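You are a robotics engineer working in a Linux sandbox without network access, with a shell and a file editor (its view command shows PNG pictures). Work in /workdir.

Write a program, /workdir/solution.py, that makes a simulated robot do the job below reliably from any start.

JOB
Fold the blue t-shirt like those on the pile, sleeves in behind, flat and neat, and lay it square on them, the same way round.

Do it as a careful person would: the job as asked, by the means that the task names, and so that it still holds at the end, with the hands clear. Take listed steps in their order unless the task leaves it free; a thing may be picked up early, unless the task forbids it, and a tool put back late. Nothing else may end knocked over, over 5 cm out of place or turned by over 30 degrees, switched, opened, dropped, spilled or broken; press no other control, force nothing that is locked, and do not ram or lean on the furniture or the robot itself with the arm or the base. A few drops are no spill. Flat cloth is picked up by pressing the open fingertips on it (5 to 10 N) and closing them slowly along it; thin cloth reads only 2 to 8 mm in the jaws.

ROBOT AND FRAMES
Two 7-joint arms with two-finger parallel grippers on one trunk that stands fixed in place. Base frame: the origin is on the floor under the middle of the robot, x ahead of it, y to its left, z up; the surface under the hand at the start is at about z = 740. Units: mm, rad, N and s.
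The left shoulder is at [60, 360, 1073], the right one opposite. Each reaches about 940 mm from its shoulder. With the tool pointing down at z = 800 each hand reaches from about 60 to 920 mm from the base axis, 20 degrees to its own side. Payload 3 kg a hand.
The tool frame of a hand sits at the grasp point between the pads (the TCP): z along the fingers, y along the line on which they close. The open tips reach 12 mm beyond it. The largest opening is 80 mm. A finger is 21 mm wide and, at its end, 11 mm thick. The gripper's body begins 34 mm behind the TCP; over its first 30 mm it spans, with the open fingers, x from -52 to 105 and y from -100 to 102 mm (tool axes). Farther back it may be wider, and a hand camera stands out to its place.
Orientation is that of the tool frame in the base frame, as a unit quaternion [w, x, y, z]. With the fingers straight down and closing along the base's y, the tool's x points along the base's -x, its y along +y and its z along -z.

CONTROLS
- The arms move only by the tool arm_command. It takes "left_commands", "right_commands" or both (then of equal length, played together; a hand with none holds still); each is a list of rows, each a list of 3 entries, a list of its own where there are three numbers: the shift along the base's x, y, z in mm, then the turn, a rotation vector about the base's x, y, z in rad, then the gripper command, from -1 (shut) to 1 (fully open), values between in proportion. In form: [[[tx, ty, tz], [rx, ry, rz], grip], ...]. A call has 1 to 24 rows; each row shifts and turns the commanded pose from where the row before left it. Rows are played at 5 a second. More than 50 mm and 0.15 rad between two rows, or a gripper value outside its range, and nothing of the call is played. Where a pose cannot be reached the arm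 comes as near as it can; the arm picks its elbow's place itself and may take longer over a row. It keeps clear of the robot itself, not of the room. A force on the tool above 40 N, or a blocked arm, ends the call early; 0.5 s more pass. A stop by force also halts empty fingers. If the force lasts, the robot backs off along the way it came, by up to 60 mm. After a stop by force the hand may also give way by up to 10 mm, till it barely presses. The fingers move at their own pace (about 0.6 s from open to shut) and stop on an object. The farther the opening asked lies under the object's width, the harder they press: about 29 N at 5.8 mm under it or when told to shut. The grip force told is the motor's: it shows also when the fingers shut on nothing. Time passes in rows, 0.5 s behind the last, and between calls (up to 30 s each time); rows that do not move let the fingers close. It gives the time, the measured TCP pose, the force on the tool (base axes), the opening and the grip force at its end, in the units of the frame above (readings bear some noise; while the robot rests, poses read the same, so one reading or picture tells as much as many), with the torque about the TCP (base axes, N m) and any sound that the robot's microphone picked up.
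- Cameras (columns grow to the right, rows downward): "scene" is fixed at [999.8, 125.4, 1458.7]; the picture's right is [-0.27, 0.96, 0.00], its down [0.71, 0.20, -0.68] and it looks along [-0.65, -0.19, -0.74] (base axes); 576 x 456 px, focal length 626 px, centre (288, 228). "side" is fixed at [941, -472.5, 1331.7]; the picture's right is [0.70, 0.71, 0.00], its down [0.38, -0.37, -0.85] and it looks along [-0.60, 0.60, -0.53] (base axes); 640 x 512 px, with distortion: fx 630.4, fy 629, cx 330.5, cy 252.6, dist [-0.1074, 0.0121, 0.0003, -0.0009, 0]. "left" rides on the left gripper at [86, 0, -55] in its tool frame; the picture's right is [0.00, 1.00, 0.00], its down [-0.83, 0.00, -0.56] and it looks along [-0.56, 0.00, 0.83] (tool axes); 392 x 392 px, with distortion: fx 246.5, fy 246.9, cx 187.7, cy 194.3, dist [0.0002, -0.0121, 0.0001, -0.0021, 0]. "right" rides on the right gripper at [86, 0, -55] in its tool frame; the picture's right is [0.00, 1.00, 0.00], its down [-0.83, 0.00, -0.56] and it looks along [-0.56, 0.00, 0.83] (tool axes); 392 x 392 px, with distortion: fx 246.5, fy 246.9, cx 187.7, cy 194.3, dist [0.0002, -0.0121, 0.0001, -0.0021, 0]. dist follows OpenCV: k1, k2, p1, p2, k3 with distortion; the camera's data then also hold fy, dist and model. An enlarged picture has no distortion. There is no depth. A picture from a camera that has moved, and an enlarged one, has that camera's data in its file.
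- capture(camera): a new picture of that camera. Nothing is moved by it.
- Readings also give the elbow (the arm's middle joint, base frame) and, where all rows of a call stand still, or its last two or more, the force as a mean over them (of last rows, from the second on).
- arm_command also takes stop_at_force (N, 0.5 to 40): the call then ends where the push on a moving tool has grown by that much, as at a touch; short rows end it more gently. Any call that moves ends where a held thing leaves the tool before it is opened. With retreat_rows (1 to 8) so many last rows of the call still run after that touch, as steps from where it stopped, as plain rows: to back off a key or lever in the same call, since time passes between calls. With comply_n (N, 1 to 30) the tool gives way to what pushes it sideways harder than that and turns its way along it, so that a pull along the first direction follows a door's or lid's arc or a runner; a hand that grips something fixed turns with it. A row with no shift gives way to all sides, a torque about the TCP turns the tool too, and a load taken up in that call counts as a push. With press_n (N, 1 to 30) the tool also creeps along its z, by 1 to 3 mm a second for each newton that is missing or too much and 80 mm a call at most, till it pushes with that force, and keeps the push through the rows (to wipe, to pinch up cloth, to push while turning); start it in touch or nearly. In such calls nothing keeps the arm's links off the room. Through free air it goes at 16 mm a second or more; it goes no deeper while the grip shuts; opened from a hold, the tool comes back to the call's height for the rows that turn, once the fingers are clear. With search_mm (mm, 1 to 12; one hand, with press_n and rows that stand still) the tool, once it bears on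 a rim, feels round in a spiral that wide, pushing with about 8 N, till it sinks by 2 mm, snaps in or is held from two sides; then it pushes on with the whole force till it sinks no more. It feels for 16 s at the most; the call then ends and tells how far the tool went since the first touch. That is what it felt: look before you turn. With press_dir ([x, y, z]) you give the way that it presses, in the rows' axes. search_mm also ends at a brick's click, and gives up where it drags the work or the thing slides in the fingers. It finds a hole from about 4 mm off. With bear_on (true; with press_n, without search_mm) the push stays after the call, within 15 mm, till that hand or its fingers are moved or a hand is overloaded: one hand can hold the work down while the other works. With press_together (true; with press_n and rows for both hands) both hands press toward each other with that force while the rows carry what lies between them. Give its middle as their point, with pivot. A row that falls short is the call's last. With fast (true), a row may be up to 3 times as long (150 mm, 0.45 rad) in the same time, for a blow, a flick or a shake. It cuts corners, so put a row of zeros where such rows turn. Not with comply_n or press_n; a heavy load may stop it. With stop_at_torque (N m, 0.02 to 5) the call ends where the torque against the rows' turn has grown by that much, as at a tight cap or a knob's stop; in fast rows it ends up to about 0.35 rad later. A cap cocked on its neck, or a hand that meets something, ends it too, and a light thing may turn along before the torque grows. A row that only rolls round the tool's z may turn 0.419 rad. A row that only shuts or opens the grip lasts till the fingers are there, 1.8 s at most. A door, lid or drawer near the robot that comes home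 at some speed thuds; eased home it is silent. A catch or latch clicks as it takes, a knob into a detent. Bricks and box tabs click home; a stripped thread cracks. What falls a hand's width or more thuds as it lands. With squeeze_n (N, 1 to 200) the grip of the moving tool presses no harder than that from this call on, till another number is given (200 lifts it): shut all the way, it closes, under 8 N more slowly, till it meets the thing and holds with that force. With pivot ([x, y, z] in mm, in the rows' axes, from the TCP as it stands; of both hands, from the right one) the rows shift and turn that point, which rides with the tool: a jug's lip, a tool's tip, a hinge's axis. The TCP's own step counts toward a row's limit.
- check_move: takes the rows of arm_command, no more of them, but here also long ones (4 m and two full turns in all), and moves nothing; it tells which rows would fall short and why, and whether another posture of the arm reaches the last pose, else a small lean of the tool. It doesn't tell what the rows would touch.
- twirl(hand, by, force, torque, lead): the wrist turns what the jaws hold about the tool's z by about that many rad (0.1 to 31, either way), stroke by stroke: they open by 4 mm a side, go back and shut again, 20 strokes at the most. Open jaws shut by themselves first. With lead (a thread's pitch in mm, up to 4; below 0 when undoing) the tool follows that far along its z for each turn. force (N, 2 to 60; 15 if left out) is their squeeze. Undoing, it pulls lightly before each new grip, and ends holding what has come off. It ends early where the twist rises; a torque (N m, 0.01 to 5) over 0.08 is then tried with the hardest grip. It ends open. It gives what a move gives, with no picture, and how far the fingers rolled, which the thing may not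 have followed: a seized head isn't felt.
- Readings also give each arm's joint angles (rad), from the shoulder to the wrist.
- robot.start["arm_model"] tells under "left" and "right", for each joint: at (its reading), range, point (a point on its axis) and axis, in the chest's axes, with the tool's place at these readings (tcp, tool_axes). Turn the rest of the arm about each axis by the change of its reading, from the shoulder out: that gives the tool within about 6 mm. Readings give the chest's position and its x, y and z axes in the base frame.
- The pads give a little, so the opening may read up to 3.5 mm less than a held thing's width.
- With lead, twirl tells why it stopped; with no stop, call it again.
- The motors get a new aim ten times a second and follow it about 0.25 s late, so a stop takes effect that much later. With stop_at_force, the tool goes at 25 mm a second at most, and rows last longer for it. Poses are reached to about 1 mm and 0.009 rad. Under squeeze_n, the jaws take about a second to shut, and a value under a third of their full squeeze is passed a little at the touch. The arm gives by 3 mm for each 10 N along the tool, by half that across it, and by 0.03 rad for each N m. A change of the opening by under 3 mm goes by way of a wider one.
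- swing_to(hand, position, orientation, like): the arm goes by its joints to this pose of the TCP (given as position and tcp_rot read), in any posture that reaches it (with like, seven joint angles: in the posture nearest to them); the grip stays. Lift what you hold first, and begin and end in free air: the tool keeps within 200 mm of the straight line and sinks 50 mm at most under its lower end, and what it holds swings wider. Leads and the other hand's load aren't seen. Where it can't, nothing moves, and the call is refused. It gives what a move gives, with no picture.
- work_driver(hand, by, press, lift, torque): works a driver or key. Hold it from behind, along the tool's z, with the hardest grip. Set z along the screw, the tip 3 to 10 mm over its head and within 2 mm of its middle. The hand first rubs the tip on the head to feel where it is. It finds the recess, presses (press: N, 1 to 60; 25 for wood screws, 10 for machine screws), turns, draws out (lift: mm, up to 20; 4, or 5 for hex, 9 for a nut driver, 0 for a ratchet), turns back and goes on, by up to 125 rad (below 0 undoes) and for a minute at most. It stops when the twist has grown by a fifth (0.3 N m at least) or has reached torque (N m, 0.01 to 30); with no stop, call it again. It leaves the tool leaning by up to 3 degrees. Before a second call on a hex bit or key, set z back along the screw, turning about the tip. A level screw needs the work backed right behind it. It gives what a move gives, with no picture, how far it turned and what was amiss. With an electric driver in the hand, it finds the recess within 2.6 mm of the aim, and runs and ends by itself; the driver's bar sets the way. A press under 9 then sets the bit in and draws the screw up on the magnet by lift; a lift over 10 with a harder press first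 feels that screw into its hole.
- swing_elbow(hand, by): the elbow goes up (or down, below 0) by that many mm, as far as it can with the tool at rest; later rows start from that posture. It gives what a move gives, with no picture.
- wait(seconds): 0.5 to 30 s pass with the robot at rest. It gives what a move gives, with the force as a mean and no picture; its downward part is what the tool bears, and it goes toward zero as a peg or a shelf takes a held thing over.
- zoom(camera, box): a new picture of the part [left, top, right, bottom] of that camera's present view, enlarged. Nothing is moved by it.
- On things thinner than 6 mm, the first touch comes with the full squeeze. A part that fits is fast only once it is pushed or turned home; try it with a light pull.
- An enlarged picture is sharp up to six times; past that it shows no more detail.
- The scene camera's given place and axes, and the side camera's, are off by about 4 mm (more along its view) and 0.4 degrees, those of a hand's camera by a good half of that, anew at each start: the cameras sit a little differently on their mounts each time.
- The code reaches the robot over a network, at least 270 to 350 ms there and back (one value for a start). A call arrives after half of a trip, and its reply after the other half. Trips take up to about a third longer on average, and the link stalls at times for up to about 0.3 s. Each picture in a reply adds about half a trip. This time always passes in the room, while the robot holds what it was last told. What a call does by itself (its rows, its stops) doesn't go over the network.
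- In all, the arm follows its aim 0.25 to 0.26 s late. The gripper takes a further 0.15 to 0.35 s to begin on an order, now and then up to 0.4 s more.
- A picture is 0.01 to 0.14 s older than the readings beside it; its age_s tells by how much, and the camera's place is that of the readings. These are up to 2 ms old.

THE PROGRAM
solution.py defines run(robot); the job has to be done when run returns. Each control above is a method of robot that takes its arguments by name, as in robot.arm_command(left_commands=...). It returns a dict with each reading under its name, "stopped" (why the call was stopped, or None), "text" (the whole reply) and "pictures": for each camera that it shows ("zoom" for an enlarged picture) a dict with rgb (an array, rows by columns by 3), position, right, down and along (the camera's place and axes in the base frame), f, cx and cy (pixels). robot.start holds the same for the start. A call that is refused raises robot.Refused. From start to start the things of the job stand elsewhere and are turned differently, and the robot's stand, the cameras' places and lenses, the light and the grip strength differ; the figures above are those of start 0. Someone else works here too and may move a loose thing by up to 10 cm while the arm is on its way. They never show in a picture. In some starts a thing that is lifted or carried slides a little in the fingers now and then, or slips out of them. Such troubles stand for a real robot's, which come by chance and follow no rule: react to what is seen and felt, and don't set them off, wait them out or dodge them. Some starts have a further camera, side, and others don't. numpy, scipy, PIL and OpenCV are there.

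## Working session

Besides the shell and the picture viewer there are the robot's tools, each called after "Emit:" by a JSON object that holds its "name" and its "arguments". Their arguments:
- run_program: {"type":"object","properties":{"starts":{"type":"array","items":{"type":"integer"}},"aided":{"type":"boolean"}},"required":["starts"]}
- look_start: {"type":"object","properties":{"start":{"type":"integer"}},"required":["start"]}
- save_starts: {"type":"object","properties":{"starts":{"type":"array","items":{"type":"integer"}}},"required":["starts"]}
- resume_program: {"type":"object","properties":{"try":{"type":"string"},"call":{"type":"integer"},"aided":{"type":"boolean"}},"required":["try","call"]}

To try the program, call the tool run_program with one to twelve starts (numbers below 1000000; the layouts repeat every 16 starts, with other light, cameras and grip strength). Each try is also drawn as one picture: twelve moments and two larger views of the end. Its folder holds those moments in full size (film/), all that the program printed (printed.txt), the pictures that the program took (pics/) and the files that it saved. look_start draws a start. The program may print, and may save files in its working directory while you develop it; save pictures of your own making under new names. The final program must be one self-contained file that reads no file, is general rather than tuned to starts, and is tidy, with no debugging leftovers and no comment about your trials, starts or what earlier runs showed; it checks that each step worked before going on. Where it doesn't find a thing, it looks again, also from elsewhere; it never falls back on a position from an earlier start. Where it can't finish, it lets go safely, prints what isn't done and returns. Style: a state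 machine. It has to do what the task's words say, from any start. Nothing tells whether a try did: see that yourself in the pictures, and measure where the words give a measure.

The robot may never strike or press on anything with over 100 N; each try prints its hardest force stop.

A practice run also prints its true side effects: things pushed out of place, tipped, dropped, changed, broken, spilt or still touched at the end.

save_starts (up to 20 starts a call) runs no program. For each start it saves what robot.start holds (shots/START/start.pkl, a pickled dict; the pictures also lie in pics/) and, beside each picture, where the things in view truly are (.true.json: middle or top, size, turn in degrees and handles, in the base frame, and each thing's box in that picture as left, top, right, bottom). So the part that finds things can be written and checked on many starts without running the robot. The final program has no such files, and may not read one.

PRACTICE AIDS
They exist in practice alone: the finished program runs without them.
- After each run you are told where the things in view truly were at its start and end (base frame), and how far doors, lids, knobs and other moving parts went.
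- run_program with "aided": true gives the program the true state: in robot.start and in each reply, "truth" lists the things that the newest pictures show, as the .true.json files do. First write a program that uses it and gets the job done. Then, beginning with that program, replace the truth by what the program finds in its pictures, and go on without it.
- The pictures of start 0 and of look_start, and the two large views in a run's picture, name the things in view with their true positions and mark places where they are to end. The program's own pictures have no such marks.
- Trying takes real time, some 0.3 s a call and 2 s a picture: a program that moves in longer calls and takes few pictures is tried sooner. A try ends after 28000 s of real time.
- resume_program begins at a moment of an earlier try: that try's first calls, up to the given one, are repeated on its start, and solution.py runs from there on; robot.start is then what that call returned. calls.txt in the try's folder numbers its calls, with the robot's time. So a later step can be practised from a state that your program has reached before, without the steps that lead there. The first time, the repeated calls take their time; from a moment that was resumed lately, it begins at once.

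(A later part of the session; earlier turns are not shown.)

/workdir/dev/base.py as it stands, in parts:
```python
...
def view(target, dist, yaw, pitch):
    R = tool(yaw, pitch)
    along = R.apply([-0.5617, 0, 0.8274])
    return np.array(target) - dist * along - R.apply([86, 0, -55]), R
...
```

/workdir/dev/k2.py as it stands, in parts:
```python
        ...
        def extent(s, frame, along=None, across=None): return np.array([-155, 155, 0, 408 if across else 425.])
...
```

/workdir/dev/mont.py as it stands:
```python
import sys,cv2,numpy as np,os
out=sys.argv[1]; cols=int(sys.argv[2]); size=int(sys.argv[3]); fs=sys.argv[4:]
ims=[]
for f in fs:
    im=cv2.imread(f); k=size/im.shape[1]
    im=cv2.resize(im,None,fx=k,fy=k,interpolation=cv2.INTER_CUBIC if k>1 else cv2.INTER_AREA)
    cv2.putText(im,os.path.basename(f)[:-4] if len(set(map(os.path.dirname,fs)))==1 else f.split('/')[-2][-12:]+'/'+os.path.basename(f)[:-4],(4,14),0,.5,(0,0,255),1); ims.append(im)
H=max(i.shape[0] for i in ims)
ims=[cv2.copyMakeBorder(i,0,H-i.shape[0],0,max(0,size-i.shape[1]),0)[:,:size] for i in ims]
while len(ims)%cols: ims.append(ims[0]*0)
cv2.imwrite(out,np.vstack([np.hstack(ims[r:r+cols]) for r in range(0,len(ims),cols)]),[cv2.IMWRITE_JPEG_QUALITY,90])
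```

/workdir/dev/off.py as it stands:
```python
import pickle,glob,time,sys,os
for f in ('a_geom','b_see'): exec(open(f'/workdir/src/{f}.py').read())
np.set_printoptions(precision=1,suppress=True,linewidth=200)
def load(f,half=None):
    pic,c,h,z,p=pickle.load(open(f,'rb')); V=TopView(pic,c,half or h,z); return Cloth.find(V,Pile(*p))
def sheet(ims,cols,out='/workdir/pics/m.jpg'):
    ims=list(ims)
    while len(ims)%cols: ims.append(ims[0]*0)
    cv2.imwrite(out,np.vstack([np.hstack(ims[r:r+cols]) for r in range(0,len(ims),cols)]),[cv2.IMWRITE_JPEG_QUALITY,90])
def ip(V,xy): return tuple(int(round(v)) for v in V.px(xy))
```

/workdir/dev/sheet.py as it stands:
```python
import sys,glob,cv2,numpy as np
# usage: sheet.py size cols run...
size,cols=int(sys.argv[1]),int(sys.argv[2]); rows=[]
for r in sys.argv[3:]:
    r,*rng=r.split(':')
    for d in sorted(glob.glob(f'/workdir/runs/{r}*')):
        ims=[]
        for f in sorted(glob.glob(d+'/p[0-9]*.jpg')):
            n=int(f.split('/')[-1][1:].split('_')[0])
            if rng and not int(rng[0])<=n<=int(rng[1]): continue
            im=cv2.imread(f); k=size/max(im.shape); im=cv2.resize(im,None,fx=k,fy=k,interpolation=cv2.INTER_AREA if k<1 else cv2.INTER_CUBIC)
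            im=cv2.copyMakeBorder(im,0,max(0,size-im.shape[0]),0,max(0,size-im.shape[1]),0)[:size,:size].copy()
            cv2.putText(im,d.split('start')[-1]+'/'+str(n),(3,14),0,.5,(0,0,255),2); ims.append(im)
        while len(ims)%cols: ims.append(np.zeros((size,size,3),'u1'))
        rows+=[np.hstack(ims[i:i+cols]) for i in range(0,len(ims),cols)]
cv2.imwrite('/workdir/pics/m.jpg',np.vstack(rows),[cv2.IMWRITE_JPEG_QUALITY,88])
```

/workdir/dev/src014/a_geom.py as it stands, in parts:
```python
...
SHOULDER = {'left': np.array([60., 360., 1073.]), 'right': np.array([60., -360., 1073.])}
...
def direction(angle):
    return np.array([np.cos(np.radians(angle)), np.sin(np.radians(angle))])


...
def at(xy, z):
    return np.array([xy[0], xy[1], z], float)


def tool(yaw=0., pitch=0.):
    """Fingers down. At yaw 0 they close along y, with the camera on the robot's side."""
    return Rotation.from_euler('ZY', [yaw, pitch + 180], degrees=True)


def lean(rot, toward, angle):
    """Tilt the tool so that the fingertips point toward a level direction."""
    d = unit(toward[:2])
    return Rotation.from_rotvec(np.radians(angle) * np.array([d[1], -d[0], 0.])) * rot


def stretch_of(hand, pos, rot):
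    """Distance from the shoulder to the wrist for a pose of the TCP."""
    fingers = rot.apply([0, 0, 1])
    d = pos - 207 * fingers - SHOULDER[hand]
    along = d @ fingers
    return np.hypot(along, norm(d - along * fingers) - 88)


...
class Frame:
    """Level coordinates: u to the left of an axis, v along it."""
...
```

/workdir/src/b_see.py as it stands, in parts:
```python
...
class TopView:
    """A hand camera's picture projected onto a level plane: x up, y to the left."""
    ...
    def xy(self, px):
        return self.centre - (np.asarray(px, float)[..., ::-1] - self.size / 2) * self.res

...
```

```bash
cd /workdir; for d in runs/016*; do echo == $d; grep -v "^   \[" $d/log.txt | grep -v "INSPECT\|CHOOSE t=[0-9]*$" | sed 's/cannot {.*}/cannot/' | cut -c1-200; done; python3 dev/sheet.py 300 7 016
```

```text
== runs/016_start0
SURVEY t=0
   p01_look area 30379.0 print 0.0 mid [632.7  -1.1] ext None
layout 0 {'w': 86, 'drop': 22, 'half': True, 'opening': 70, 'sweeps': [[(62, 5), (20, 5), (-35, 5)], [(62, 4), (28, 4), (8, 12), (-15, 14), (-40, 8)]], 'up': ([(-45, 85), (-125, 170)], [(-45, 85), (-1
CHOOSE t=12 416.7066878964745 456.7066878964745 1009.7066878964745 0.0 [ 622.7 -419.1] -8.584813395621271
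HANG t=12
   p02_look area 43128.0 print 0.0 mid [624.2 108.1] ext None
HANG t=36
   p03_look area 52541.0 print 0.0 mid [587.   86.5] ext None
SPREAD t=60
   p04_look area 45971.0 print 0.0 mid [489.6 -30.6] ext None
HANG t=82
   p05_look area 49571.0 print 0.0 mid [593.4  19.6] ext None
SPREAD t=103
   p06_look area 106316.0 print 5602.0 mid [605.   18.6] ext None
SPREAD t=125
   p07_look area 86123.0 print 0.0 mid [571.9  -8.2] ext None
SPREAD t=152
   p08_look area 99998.0 print 75.0 mid [579.5  20.7] ext None
LAY_BY_HEM t=174
   p09_look area 128050.0 print 0.0 mid [625.2  10.3] ext None
UNROLL t=200
   p10_look area 113660.0 print 0.0 mid [581.5  10.7] ext [-234.1  227.9   19.6  357.8]
HANG t=212
   p11_look area 56928.0 print 0.0 mid [581.1   4.7] ext [-271.   186.3  101.   282.7]
SPREAD t=239
   p12_look area 67111.0 print 0.0 mid [550.   36.4] ext [-257.1  223.7   67.9  301. ]
HANG t=261
   p13_look area 55090.0 print 0.0 mid [566.3  81.3] ext [-140.9  319.4   88.8  265.8]
SPREAD t=280
   p14_look area 85498.0 print 179.0 mid [575.6  46.7] ext [-204.6  288.7   46.8  341.1]
SPREAD t=306
   p15_look area 104157.0 print 0.0 mid [591.    9.7] ext [-216.1  243.4   44.3  369.7]
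LAY_BY_HEM t=328
LIMIT
== runs/016_start1
SURVEY t=0
   p01_look area 29569.0 print 0.0 mid [634.5 -52.7] ext None
layout 1 {'w': 86, 'drop': 22, 'half': True, 'opening': 70, 'sweeps': [[(62, 4), (28, 4), (8, 12), (-15, 14), (-40, 8)], [(62, 2.5), (20, 2.5), (-40, 2.5)]], 'up': ([(-30, 50), (-85, 95)], [(-45, 85),
CHOOSE t=10 317.3930101772271 360 910.5930101772271 0.0 [ 517.4 -535.3] 9.145566439935802
HANG t=10
   p02_look area 47407.0 print 0.0 mid [514.7 103.1] ext None
SPREAD t=37
   p03_look area 107403.0 print 5702.0 mid [490.3 -16.4] ext None
SPREAD t=58
   p04_look area 105988.0 print 0.0 mid [497.5  28.5] ext None
LAY_BY_HEM t=80
   p05_look area 128706.0 print 5915.0 mid [527.7   2.5] ext None
UNROLL t=106
   p06_look area 131454.0 print 5962.0 mid [514.    1.7] ext [-214.2  228.6   21.   414.8]
UNROLL t=121
   SWING right [ 520. -520. 1030.] 139.0 [-0.4 -0.1  0.1  2.3  0.   0.9 -0.3] None
   p07_look area 114683.0 print 5983.0 mid [485.1  -5.8] ext [-224.6  217.2   30.3  371.9]
HANG t=139
   p08_look area 57020.0 print 0.0 mid [503.7  73.1] ext [-149.5  312.9  133.3  308.6]
SPREAD t=163
   p09_look area 96921.0 print 0.0 mid [482.5  16.2] ext [-258.7  230.6   42.5  378.4]
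SPREAD t=187
   p10_look area 102560.0 print 251.0 mid [496.5  -6.4] ext [-233.4  234.3   68.4  375.7]
LAY_BY_HEM t=210
   p11_look area 120327.0 print 0.0 mid [522.5 -13.8] ext [-220.   168.9   46.7  436.6]
FOLD_SIDE t=235
CHECK_SIDE t=255
   p13_look area 95369.0 print 0.0 mid [524.4 -36.6] ext [-209.   110.8   36.9  422.9]
FOLD_SIDE t=258
CHECK_SIDE t=282
   SWING left [ 548.4    0.  1223.4] 286.3 [0.5 0.4 0.1 1.2 0.1 1.9 0.6] None
   SWING right [ 520. -520. 1030.] 288.1 [-0.4 -0.1  0.   2.3  0.   0.9 -0.3] None
   p15_look area 65127.0 print 0.0 mid [520.   -1.1] ext [-100.1  112.3   42.1  429.8]
FOLD_HALF t=288
CHECK_HALF t=310
   SWING left [ 558.8   -0.4 1076.8] 314.1 [0.5 0.4 0.1 1.4 0.2 1.6 0.6] None
   p17_look area 37522.0 print 0.0 mid [483.2   1.8] ext [-105.5  107.1   78.4  292. ]
PLACE t=314
   pile [ 517.8 -538.4] 8.1 0.78
CHECK_PILE t=339
LIMIT
== runs/016_start3
SURVEY t=0
   p01_look area 29483.0 print 0.0 mid [468.1 -71.8] ext None
layout 3 {'w': 86, 'drop': 70, 'half': False, 'opening': 70, 'sweeps': [[(62, 8), (20, 8), (-35, 8)], [(62, 4), (28, 4), (8, 12), (-15, 14), (-40, 8)]], 'up': ([(-45, 85), (-125, 170)], [(-45, 85), (-
CHOOSE t=13 214.236422715073 360 808.236422715073 0.0 [ 430.2 -404.4] -4.646991972834545
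HANG t=13
   p02_look area 45570.0 print 0.0 mid [477.   90.8] ext None
SPREAD t=40
   p03_look area 107315.0 print 5583.0 mid [487.6   9.4] ext None
SPREAD t=64
   p04_look area 104120.0 print 0.0 mid [494.2  -9.5] ext None
LAY_BY_HEM t=88
   p05_look area 131586.0 print 5823.0 mid [539.6  -9.1] ext None
UNROLL t=111
   p06_look area 143976.0 print 5852.0 mid [521.6  -7.6] ext [-235.8  224.9    2.   424.6]
FOLD_SIDE t=124
   SWING right [325.4  90.8 950. ] 131.4 [ 1.1  0.1 -0.1  2.3  0.   0.8  1.1] None
CHECK_SIDE t=149
   SWING right [ 520. -520. 1030.] 153.9 [-0.4 -0.1  0.   2.3  0.   0.9 -0.3] None
   p08_look area 107398.0 print 5178.0 mid [517.4 -39.9] ext [-230.5  100.1    1.2  423.4]
FOLD_SIDE t=154
CHECK_SIDE t=176
   p10_look area 75350.0 print 5782.0 mid [514.1  -1.5] ext [-98.6  88.7   0.6 423.9]
PLACE t=178
   pile [ 430.7 -405.1] -5.0 0.79
CHECK_PILE t=212
   SWING right [ 481.8 -405.1 1056.8] 218.5 [-0.2 -0.1  0.1  2.2 -0.   1.4 -0.1] None
   SWING right [ 391.8 -281.4  980.3] 229.9 [-0.3 -0.6  0.7  2.8  0.2  0.8  1.4] None
== runs/016_start7
SURVEY t=0
   p01_look area 30176.0 print 0.0 mid [509.9  41. ] ext None
layout 7 {'w': 86, 'drop': 45, 'half': False, 'opening': 50, 'sweeps': [[(62, 2.5), (20, 2.5), (-40, 2.5)], [(62, 4), (28, 4), (8, 12), (-15, 14), (-40, 8)]], 'up': ([(-30, 50), (-85, 95)], [(-45, 85)
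CHOOSE t=11 212.93331461800324 360 806.9333146180032 0.0 [ 412.9 -476.6] -8.073834358787858
HANG t=11
   p02_look area 51739.0 print 0.0 mid [494.7  79.9] ext None
SPREAD t=35
   p03_look area 97941.0 print 5546.0 mid [469.8 -28.8] ext None
SPREAD t=57
   p04_look area 105383.0 print 0.0 mid [494.7 -14.6] ext None
LAY_BY_HEM t=79
   p05_look area 122855.0 print 5955.0 mid [525.7   3.4] ext None
UNROLL t=101
   p06_look area 124030.0 print 5838.0 mid [433.1  15.3] ext [-207.7  235.6  -42.6  336.9]
HANG t=116
   p07_look area 38737.0 print 0.0 mid [457.8 -86.7] ext [-314.4  109.9   97.9  257.6]
SPREAD t=138
   p08_look area 102581.0 print 0.0 mid [491.6 -24.7] ext [-273.6  177.9   50.9  400.2]
SPREAD t=159
   SWING left [ 548.4    0.  1223.4] 188.4 [0.5 0.4 0.1 1.2 0.1 1.9 0.6] None
   p09_look area 101115.0 print 436.0 mid [495.3  -1.5] ext [-218.8  251.2   59.1  379.1]
LAY_BY_HEM t=188
   p10_look area 130936.0 print 0.0 mid [536.4  -3.3] ext [-241.1  216.9   53.3  446.3]
UNROLL t=211
   p11_look area 144747.0 print 0.0 mid [497.8  -8.1] ext [-234.3  225.9  -30.1  404.7]
FOLD_SIDE t=226
CHECK_SIDE t=249
   p13_look area 105497.0 print 0.0 mid [496.8 -48.1] ext [-223.1   90.5    0.5  426.3]
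FOLD_SIDE t=256
CHECK_SIDE t=281
   p15_look area 71277.0 print 0.0 mid [505.1  -8.8] ext [-95.7  81.9   5.  431.9]
PLACE t=287
   pile [ 412.1 -478.4] -9.1 0.79
CHECK_PILE t=313
   SWING right [ 463.2 -478.4 1056.8] 319.5 [-0.2 -0.1  0.   2.2 -0.1  1.4 -0.2] None
   SWING right [ 377.6 -353.4  980.3] 330.2 [-0.4 -0.7  0.6  2.9  0.2  0.8  1.3] None
```

View /workdir/pics/m.jpg

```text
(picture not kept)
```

```bash
cd /workdir && python3 dev/mont.py pics/m.jpg 4 480 runs/016_start1/p1[5679]*.jpg runs/016_start3/p1[0456]*.jpg runs/016_start7/p1[789]*.jpg runs/016_start7/p20*.jpg; ls runs/016_start1/film runs/016_start1/pics | tail -30; sed -n '/FOLD_HALF/,$p' runs/016_start1/log.txt | cut -c1-260
```

```text
135_left.json
135_left.png
136_zoom.json
136_zoom.png
144_zoom.json
144_zoom.png
148_left.json
148_left.png
149_zoom.json
149_zoom.png
157_zoom.json
157_zoom.png
164_left.json
164_left.png
165_zoom.json
165_zoom.png
172_zoom.json
172_zoom.png
178_left.json
178_left.png
179_zoom.json
179_zoom.png
181_right.json
181_right.png
182_right.json
182_right.png
188_zoom.json
188_zoom.png
190_zoom.json
190_zoom.png
FOLD_HALF t=288
   [294.0 r4] n=8  l:[512  62 801] e=[-0.9  0.7 -1. ] w=49.9 F=[0.2, 0.6, -0.7] q=[-0.3  0.6  0.7  2.3 -0.6  0.4 -0.7] r:[508 -61 799] e=[ 2.2  1.  -3.1] w=50.1 F=[0.5, 0.5, 0.2] q=[ 0.2  0.5  0.3  2.3  0.1  0.3 -1.1]
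   [295.7 r12] n=4  l:[511  62 758] e=[-1.4  0.2  2.6] w=49.9 F=[0.2, -0.4, 6.3] q=[-0.2  0.7  0.6  2.2 -0.7  0.3 -0.6] r:[507 -62 758] e=[2.  0.3 2.7] w=50.1 F=[0.3, 0.0, 8.3] q=[ 0.3  0.6  0.3  2.3  0.1  0.2 -1.1]
   [301.9 r97] n=3  l:[511  63 762] e=[-1.4  1.2 -1.4] w=6.7 F=[-0.9, -1.1, 0.3] q=[-0.2  0.7  0.6  2.2 -0.7  0.3 -0.6] r:[506 -62 762] e=[ 1.1  0.1 -1.1] w=7.0 F=[-0.3, 0.0, 0.5] q=[ 0.3  0.6  0.3  2.3  0.1  0.2 -1.1]
   [303.9 r32] n=6  l:[603  56 980] e=[0.4 0.1 0.2] w=6.7 F=[0.6, 0.7, -1.2] q=[-0.5  0.5  1.1  2.  -0.4  0.8 -0.9] r:[597 -69 978] e=[ 1.8 -1.5 -2. ] w=7.0 F=[0.0, -0.1, -0.3] q=[ 0.1  0.3  0.4  2.   0.1  0.8 -1.1]
   [307.6 r44] n=8  l:[404  67 774] e=[ 1.4 -0.6  1.2] w=6.7 F=[-0.2, -0.2, -0.4] q=[-0.1  0.5  0.6  2.5 -0.7  0.1 -0.5] r:[396 -55 773] e=[ 0.1  0.5 -0.1] w=7.0 F=[0.2, -0.1, -0.3] q=[ 0.3  0.4  0.4  2.6  0.1  0.  -1. ]
   [309.6 r23] n=3  l:[403  68 819] e=[0.3 0.3 0.6] w=50.0 F=[0.5, 0.3, -0.3] q=[-0.3  0.4  0.9  2.6 -0.6  0.2 -0.6] r:[397 -56 818] e=[ 1.5 -0.4 -0.5] w=50.3 F=[0.4, -0.2, -1.0] q=[ 0.2  0.3  0.5  2.6  0.2  0.1 -1. ]
CHECK_HALF t=310
   [312.0 r3] n=7  l:[ 558    1 1080] e=[-0.4  1.   2.9] w=80.0 F=[0.6, -0.2, 0.4] q=[-0.1  0.5  0.8  1.4 -0.1  1.6  0.8] r:[ 521 -519 1029] e=[ 0.7  0.7 -0.7] w=80.3 F=[1.3, 0.1, -0.1] q=[-0.5 -0.1  0.1  2.3  0.   0.9 -0.3]
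   SWING left [ 558.8   -0.4 1076.8] 314.1 [0.5 0.4 0.1 1.4 0.2 1.6 0.6] None
   p17_look area 37522.0 print 0.0 mid [483.2   1.8] ext [-105.5  107.1   78.4  292. ]
PLACE t=314
   [317.8 r2] n=7  r:[ 568 -536 1057] e=[-0.2 -0.3  0. ] w=80.3 F=[0.2, 0.3, -0.2] q=[-0.4  0.2  0.2  1.8 -0.1  1.5 -0.2] l:[ 522  525 1034] e=[2.2 4.8 3.5] w=80.0 F=[-0.5, 0.1, 0.1] q=[-0.  -0.1 -0.3  2.3 -0.   1.  -0.3]
   pile [ 517.8 -538.4] 8.1 0.78
   [321.8 r2] n=8  r:[393   6 801] e=[ 0.3 -1.7 -1.6] w=63.7 F=[0.5, -0.3, -0.9] q=[ 0.3  0.4  0.5  2.4 -0.5  0.4 -0.3]
   [323.4 r12] n=4  r:[394   7 760] e=[ 1.2 -0.3  4.3] w=63.5 F=[-2.3, -0.5, 10.3] q=[ 0.4  0.5  0.4  2.3 -0.6  0.4 -0.2]
   [326.2 r37] n=3  r:[393   7 763] e=[ 0.3 -0.5 -0.7] w=4.8 F=[1.2, 0.5, 0.6] q=[ 0.3  0.5  0.4  2.3 -0.6  0.4 -0.2]
   [328.6 r29] n=8  r:[ 553   -4 1040] e=[ 0.5 -1.6 -0.3] w=4.8 F=[-0.2, 0.2, -0.6] q=[ 0.   0.3  0.7  1.9 -0.2  1.1 -0.8]
   [332.8 r31] n=12  r:[ 632 -522 1039] e=[ 0.5 -0.  -0.9] w=4.6 F=[-0.1, -0.6, -0.4] q=[-0.5  0.2  0.2  1.9 -0.1  1.  -1.9]
   [336.1 r36] n=10  r:[ 416 -552  808] e=[2.1 1.5 0.4] w=4.6 F=[0.0, 0.8, 0.5] q=[-0.7  0.2  0.2  2.7 -0.1  0.2 -2.1]
   [338.6 r40] n=3  r:[ 415 -554  853] e=[ 0.8 -0.6 -0.3] w=64.5 F=[0.1, 0.4, 0.2] q=[-0.7  0.   0.2  2.7 -0.   0.4 -2.2]
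CHECK_PILE t=339
   [340.9 r4] n=7  r:[ 569 -537 1057] e=[-0.2  1.6  0.2] w=79.9 F=[-0.3, -0.7, -0.1] q=[-0.5  0.2  0.3  1.8 -0.2  1.5 -0.2] l:[ 522  525 1034] e=[2.4 4.9 3.6] w=80.0 F=[-0.4, 0.7, 0.0] q=[-0.  -0.1 -0.3  2.3 -0.   1.  -0.3]
LIMIT
```

View /workdir/pics/m.jpg

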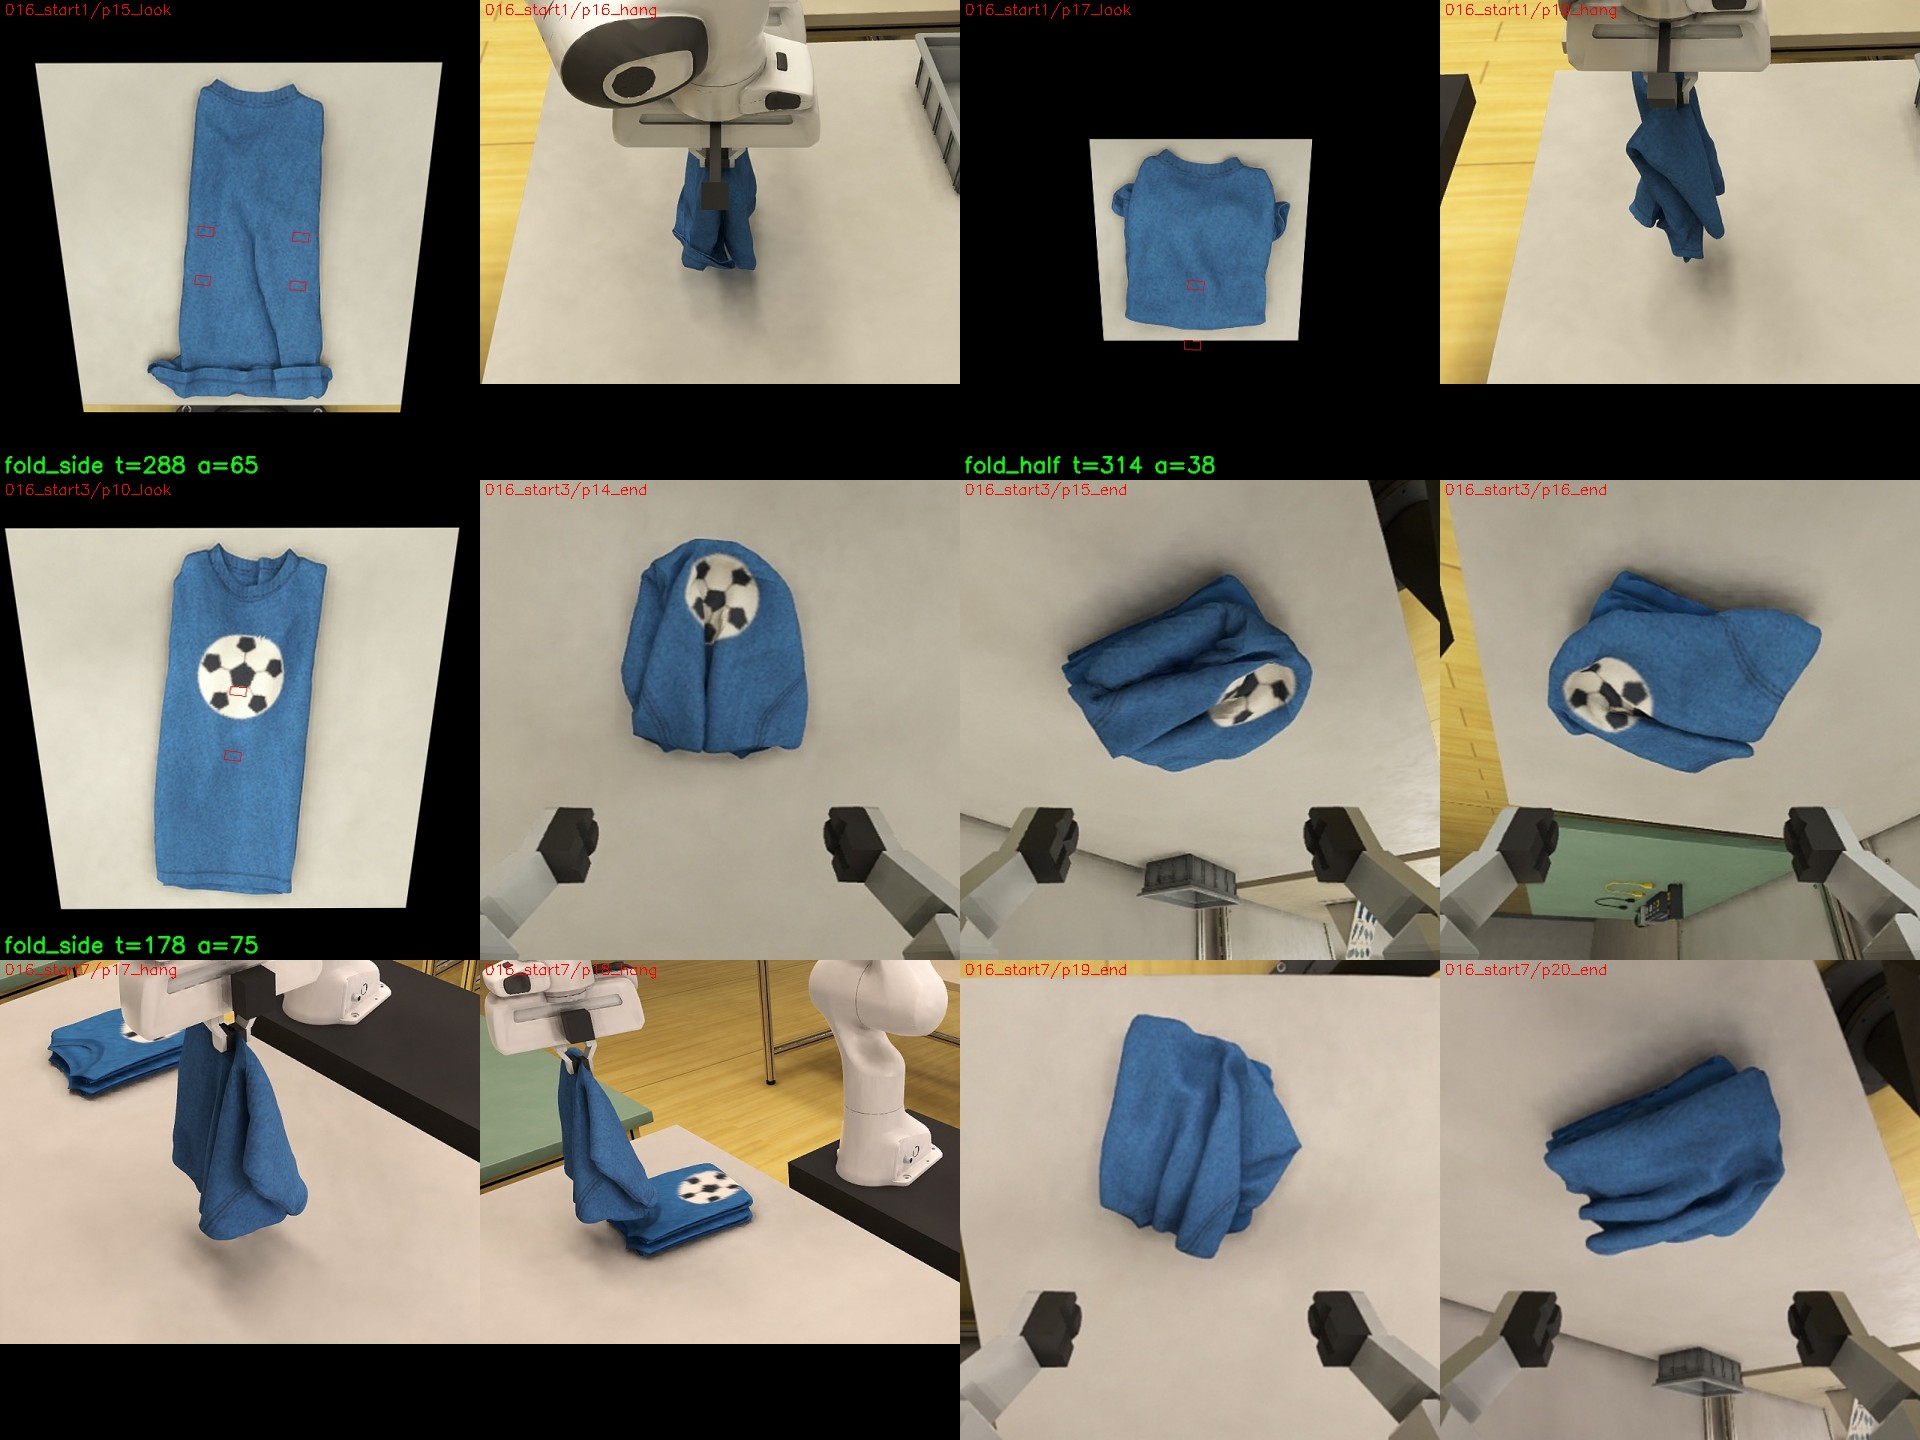

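View /workdir/runs/016_start1/film.png

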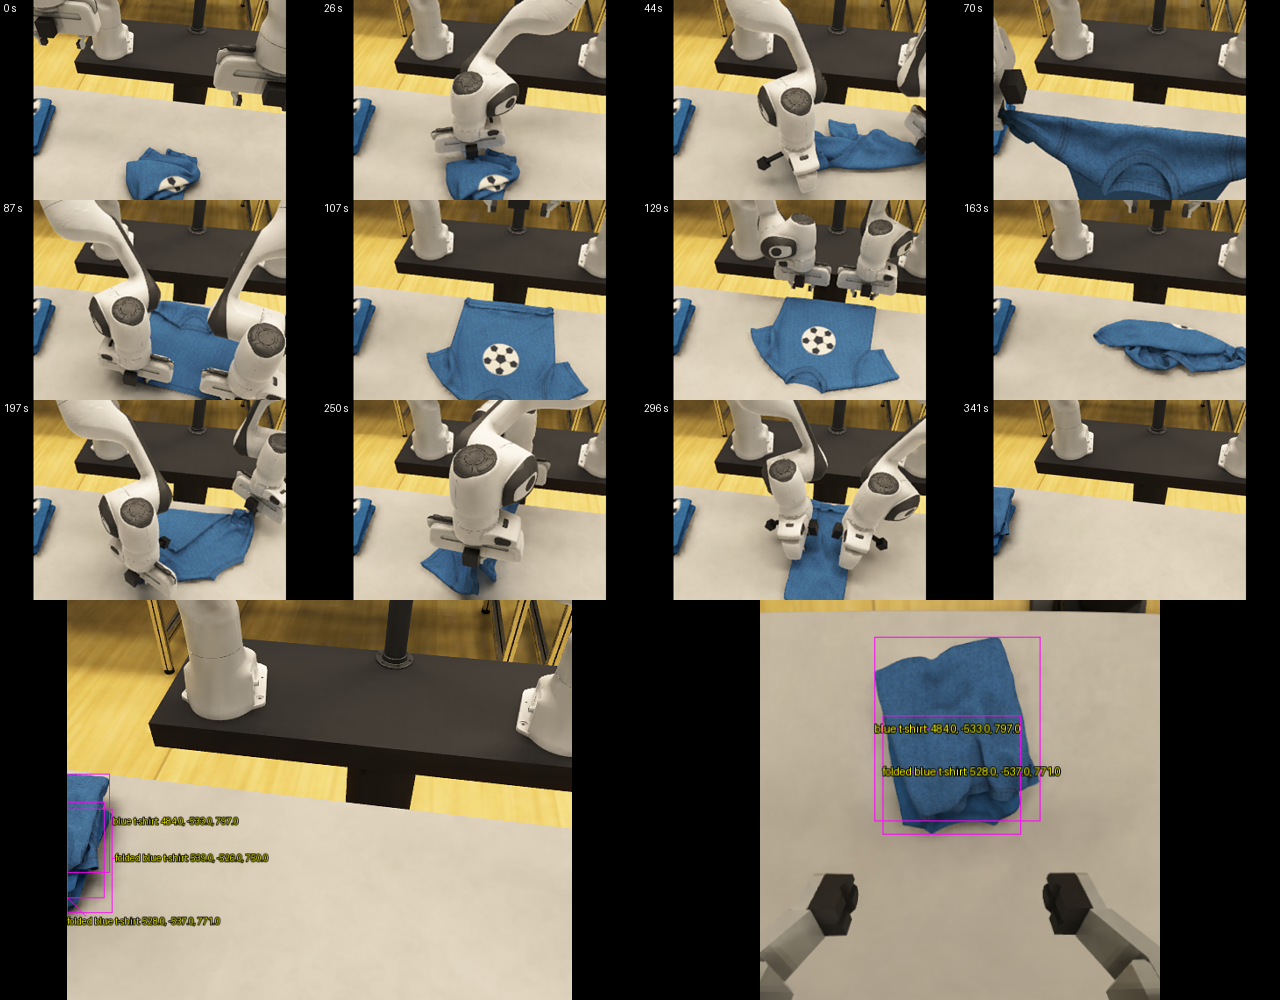

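```bash
cd /workdir && cat > dev/t7.py <<'E'
exec(open('/workdir/dev/off.py').read())
top=pickle.load(open('dev/top.pkl','rb')); print(top)
ims=[]
for f,k in [('runs/016_start1/p18_pile.pkl',1),('runs/016_start3/p11_pile.pkl',3),('runs/016_start7/p16_pile.pkl',7)]:
    pic=pickle.load(open(f,'rb')); c={1:(528,-537),3:(442,-407),7:(420,-481)}[k]
    V=TopView(pic,c,150,782,.5); im=V.rgb[:,:,::-1].copy(); cv2.drawMarker(im,(300,300),(0,0,255)); ims.append(im); print(pic['position'])
for f in ['runs/016_start3/p10_look.pkl','runs/016_start3/p06_look.pkl','runs/016_start1/p05_look.pkl']:
    C=load(f); c=C.middle+[90,0]; V=TopView(C.view.pic,c,150,746,.5); ims.append(V.rgb[:,:,::-1].copy())
sheet(ims,3)
for f in ['runs/016_start0/p09_look.pkl','runs/016_start1/p05_look.pkl','runs/016_start3/p05_look.pkl','runs/016_start3/p06_look.pkl','runs/016_start7/p05_look.pkl','runs/016_start7/p10_look.pkl','runs/016_start7/p11_look.pkl']:
    C=load(f); print(f,C.extent(Frame([0,0],[1,0]),across=(-120,120)))
E
python3 dev/t7.py
```

```text
{0: {'name': 'folded blue t-shirt', 'centre': [638.0, -418.0, 771.0], 'size': [189.0, 229.0, 21.0], 'yaw': -99.0, 'tilt': 0, 'foot_top_z': [761.0, 782.0]}, 1: {'name': 'folded blue t-shirt', 'centre': [528.0, -537.0, 771.0], 'size': [189.0, 229.0, 21.0], 'yaw': -82.0, 'tilt': 0, 'foot_top_z': [761.0, 782.0]}, 2: {'name': 'folded blue t-shirt', 'centre': [634.0, -333.0, 771.0], 'size': [189.0, 229.0, 21.0], 'yaw': -112.0, 'tilt': 0, 'foot_top_z': [761.0, 782.0], 'box': [409, 477, 605, 524]}, 3: {'name': 'folded blue t-shirt', 'centre': [442.0, -407.0, 771.0], 'size': [189.0, 229.0, 21.0], 'yaw': -95.0, 'tilt': 0, 'foot_top_z': [761.0, 782.0], 'box': [374, 198, 503, 275]}, 4: {'name': 'folded blue t-shirt', 'centre': [650.0, -462.0, 771.0], 'size': [189.0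, 229.0, 21.0], 'yaw': -79.0, 'tilt': 0, 'foot_top_z': [761.0, 782.0]}, 5: {'name': 'folded blue t-shirt', 'centre': [557.0, -387.0, 771.0], 'size': [189.0, 229.0, 21.0], 'yaw': -66.0, 'tilt': 0, 'foot_top_z': [761.0, 782.0], 'box': [408, 243, 532, 299]}, 6: {'name': 'folded blue t-shirt', 'centre': [531.0, -309.0, 771.0], 'size': [189.0, 229.0, 21.0], 'yaw': -100.0, 'tilt': 0, 'foot_top_z': [761.0, 782.0], 'box': [384, 454, 586, 524]}, 7: {'name': 'folded blue t-shirt', 'centre': [420.0, -481.0, 771.0], 'size': [189.0, 229.0, 21.0], 'yaw': -99.0, 'tilt': 0, 'foot_top_z': [761.0, 782.0], 'box': [103, 180, 237, 254]}, 8: {'name': 'folded blue t-shirt', 'centre': [691.0, -393.0, 771.0], 'size': [189.0, 229.0, 21.0], 'yaw': -71.0, 'tilt': 0, 'foot_top_z': [761.0, 782.0]}, 9: {'name': 'folded blue t-shirt', 'centre': [536.0, -556.0, 771.0], 'size': [189.0, 229.0, 21.0], 'yaw': -73.0, 'tilt': 0, 'foot_top_z': [761.0, 782.0], 'box': [467, 432, 655, 523]}, 10: {'name': 'folded blue t-shirt', 'centre': [456.0, -452.0, 771.0], 'size': [189.0, 229.0, 21.0], 'yaw': -107.0, 'tilt': 0, 'foot_top_z': [761.0, 782.0], 'box': [161, 247, 314, 345]}, 11: {'name': 'folded blue t-shirt', 'centre': [400.0, -426.0, 771.0], 'size': [189.0, 229.0, 21.0], 'yaw': -98.0, 'tilt': 0, 'foot_top_z': [761.0, 782.0], 'box': [400, 257, 535, 328]}, 12: {'name': 'folded blue t-shirt', 'centre': [642.0, -536.0, 771.0], 'size': [189.0, 229.0, 21.0], 'yaw': -88.0, 'tilt': 0, 'foot_top_z': [761.0, 782.0], 'box': [207, 456, 385, 524]}, 13: {'name': 'folded blue t-shirt', 'centre': [608.0, -470.0, 771.0], 'size': [189.0, 229.0, 21.0], 'yaw': -83.0, 'tilt': 0, 'foot_top_z': [761.0, 782.0], 'box': [109, 160, 223, 247]}, 14: {'name': 'folded blue t-shirt', 'centre': [505.0, -407.0, 771.0], 'size': [189.0, 229.0, 21.0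], 'yaw': -99.0, 'tilt': 0, 'foot_top_z': [761.0, 782.0], 'box': [174, 397, 319, 524]}, 15: {'name': 'folded blue t-shirt', 'centre': [538.0, -277.0, 771.0], 'size': [189.0, 229.0, 21.0], 'yaw': -101.0, 'tilt': 0, 'foot_top_z': [761.0, 782.0], 'box': [418, 245, 568, 328]}}
[ 509.4 -534.9 1139.8]
[ 421.1 -405.2 1139. ]
[ 406.  -479.  1137.7]
runs/016_start0/p09_look.pkl [-119.6  119.4  430.3  818.3]
runs/016_start1/p05_look.pkl [-119.6  119.4  334.2  719.2]
runs/016_start3/p05_look.pkl [-119.   120.   341.5  729.5]
runs/016_start3/p06_look.pkl [-119.8  119.2  305.1  729.1]
runs/016_start7/p05_look.pkl [-119.8  119.2  335.8  709.3]
runs/016_start7/p10_look.pkl [-119.5  119.5  337.8  730.8]
runs/016_start7/p11_look.pkl [-119.5  119.5  273.   710. ]
```

View /workdir/pics/m.jpg

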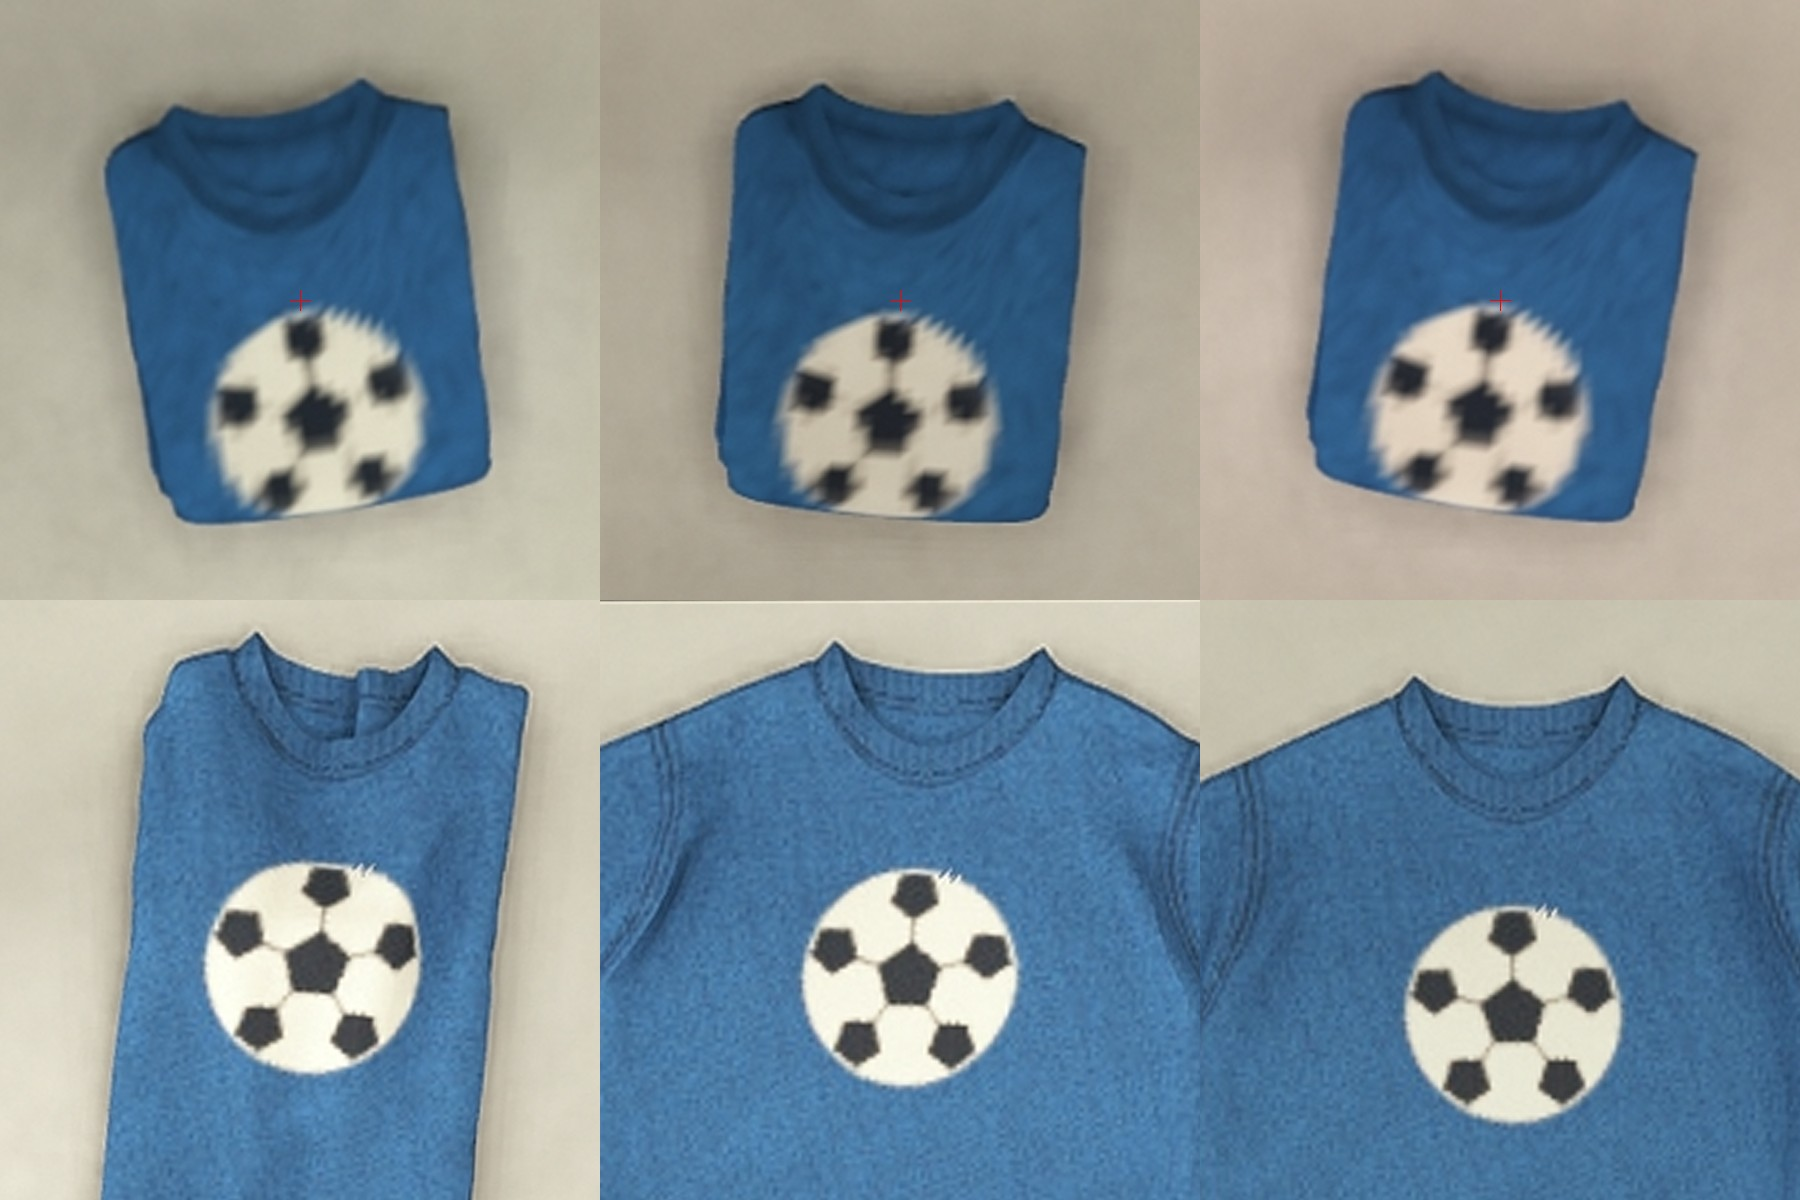

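```bash
cd /workdir && cat > dev/t8.py <<'E'
exec(open('/workdir/dev/off.py').read())
top=pickle.load(open('dev/top.pkl','rb'))
def need(F,most,lim):
    best=None
    for cost in range(0,400,5):
        for dv in range(0,-125,-5):
            d=cost+1.5*dv
            if d<0 or d>140: continue
            ok=True; leans=[]
            for v,z in ((105,782+200),(-84,782+28)):
                p=at(F.xy(66+d,v+dv),z); R0=lean(tool(F.yaw-90),-F.left,12)
                for a in range(most+1):
                    if stretch_of('left',p,lean(R0,p-SHOULDER['left'],a))<lim: break
                else: ok=False;break
                leans.append(a)
            if ok: return d,dv,leans
for k,t in top.items():
    F=Frame(t['centre'][:2],direction(t['yaw']+90))
    print(k,t['centre'][:2],t['yaw']+90,need(F,30,700),need(F,45,700),need(F,60,705))
E
python3 dev/t8.py
```

```text
0 [638.0, -418.0] -9.0 (117.5, -55, [30, 0]) (122.5, -25, [45, 0]) (137.5, -5, [51, 0])
1 [528.0, -537.0] 8.0 (105.0, 0, [30, 1]) (85.0, 0, [43, 7]) (80.0, 0, [42, 7])
2 [634.0, -333.0] -22.0 (2.5, -85, [30, 0]) (0.0, -60, [44, 0]) (2.5, -45, [54, 0])
3 [442.0, -407.0] -5.0 (0.0, 0, [16, 0]) (0.0, 0, [16, 0]) (0.0, 0, [15, 0])
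4 [650.0, -462.0] 11.0 (130.0, 0, [29, 0]) (105.0, 0, [42, 1]) (95.0, 0, [47, 2])
5 [557.0, -387.0] 24.0 (0.0, 0, [12, 0]) (0.0, 0, [12, 0]) (0.0, 0, [10, 0])
6 [531.0, -309.0] -10.0 (0.0, 0, [15, 0]) (0.0, 0, [15, 0]) (0.0, 0, [14, 0])
7 [420.0, -481.0] -9.0 (35.0, 0, [30, 0]) (10.0, 0, [43, 0]) (0.0, 0, [46, 0])
8 [691.0, -393.0] 19.0 (80.0, 0, [28, 0]) (55.0, 0, [44, 7]) (50.0, 0, [43, 7])
9 [536.0, -556.0] 17.0 (100.0, 0, [28, 12]) (80.0, 0, [42, 23]) (75.0, 0, [42, 23])
10 [456.0, -452.0] -17.0 (70.0, 0, [30, 0]) (35.0, 0, [42, 0]) (15.0, 0, [54, 0])
11 [400.0, -426.0] -8.0 (0.0, 0, [16, 0]) (0.0, 0, [16, 0]) (0.0, 0, [14, 0])
12 [642.0, -536.0] 2.0 (140.0, -110, [29, 0]) (135.0, -80, [45, 0]) (137.5, -65, [51, 0])
13 [608.0, -470.0] 7.0 (115.0, 0, [29, 0]) (90.0, 0, [43, 0]) (80.0, 0, [48, 1])
14 [505.0, -407.0] -9.0 (25.0, 0, [29, 0]) (0.0, 0, [39, 0]) (0.0, 0, [36, 0])
15 [538.0, -277.0] -11.0 (0.0, 0, [11, 0]) (0.0, 0, [11, 0]) (0.0, 0, [9, 0])
```

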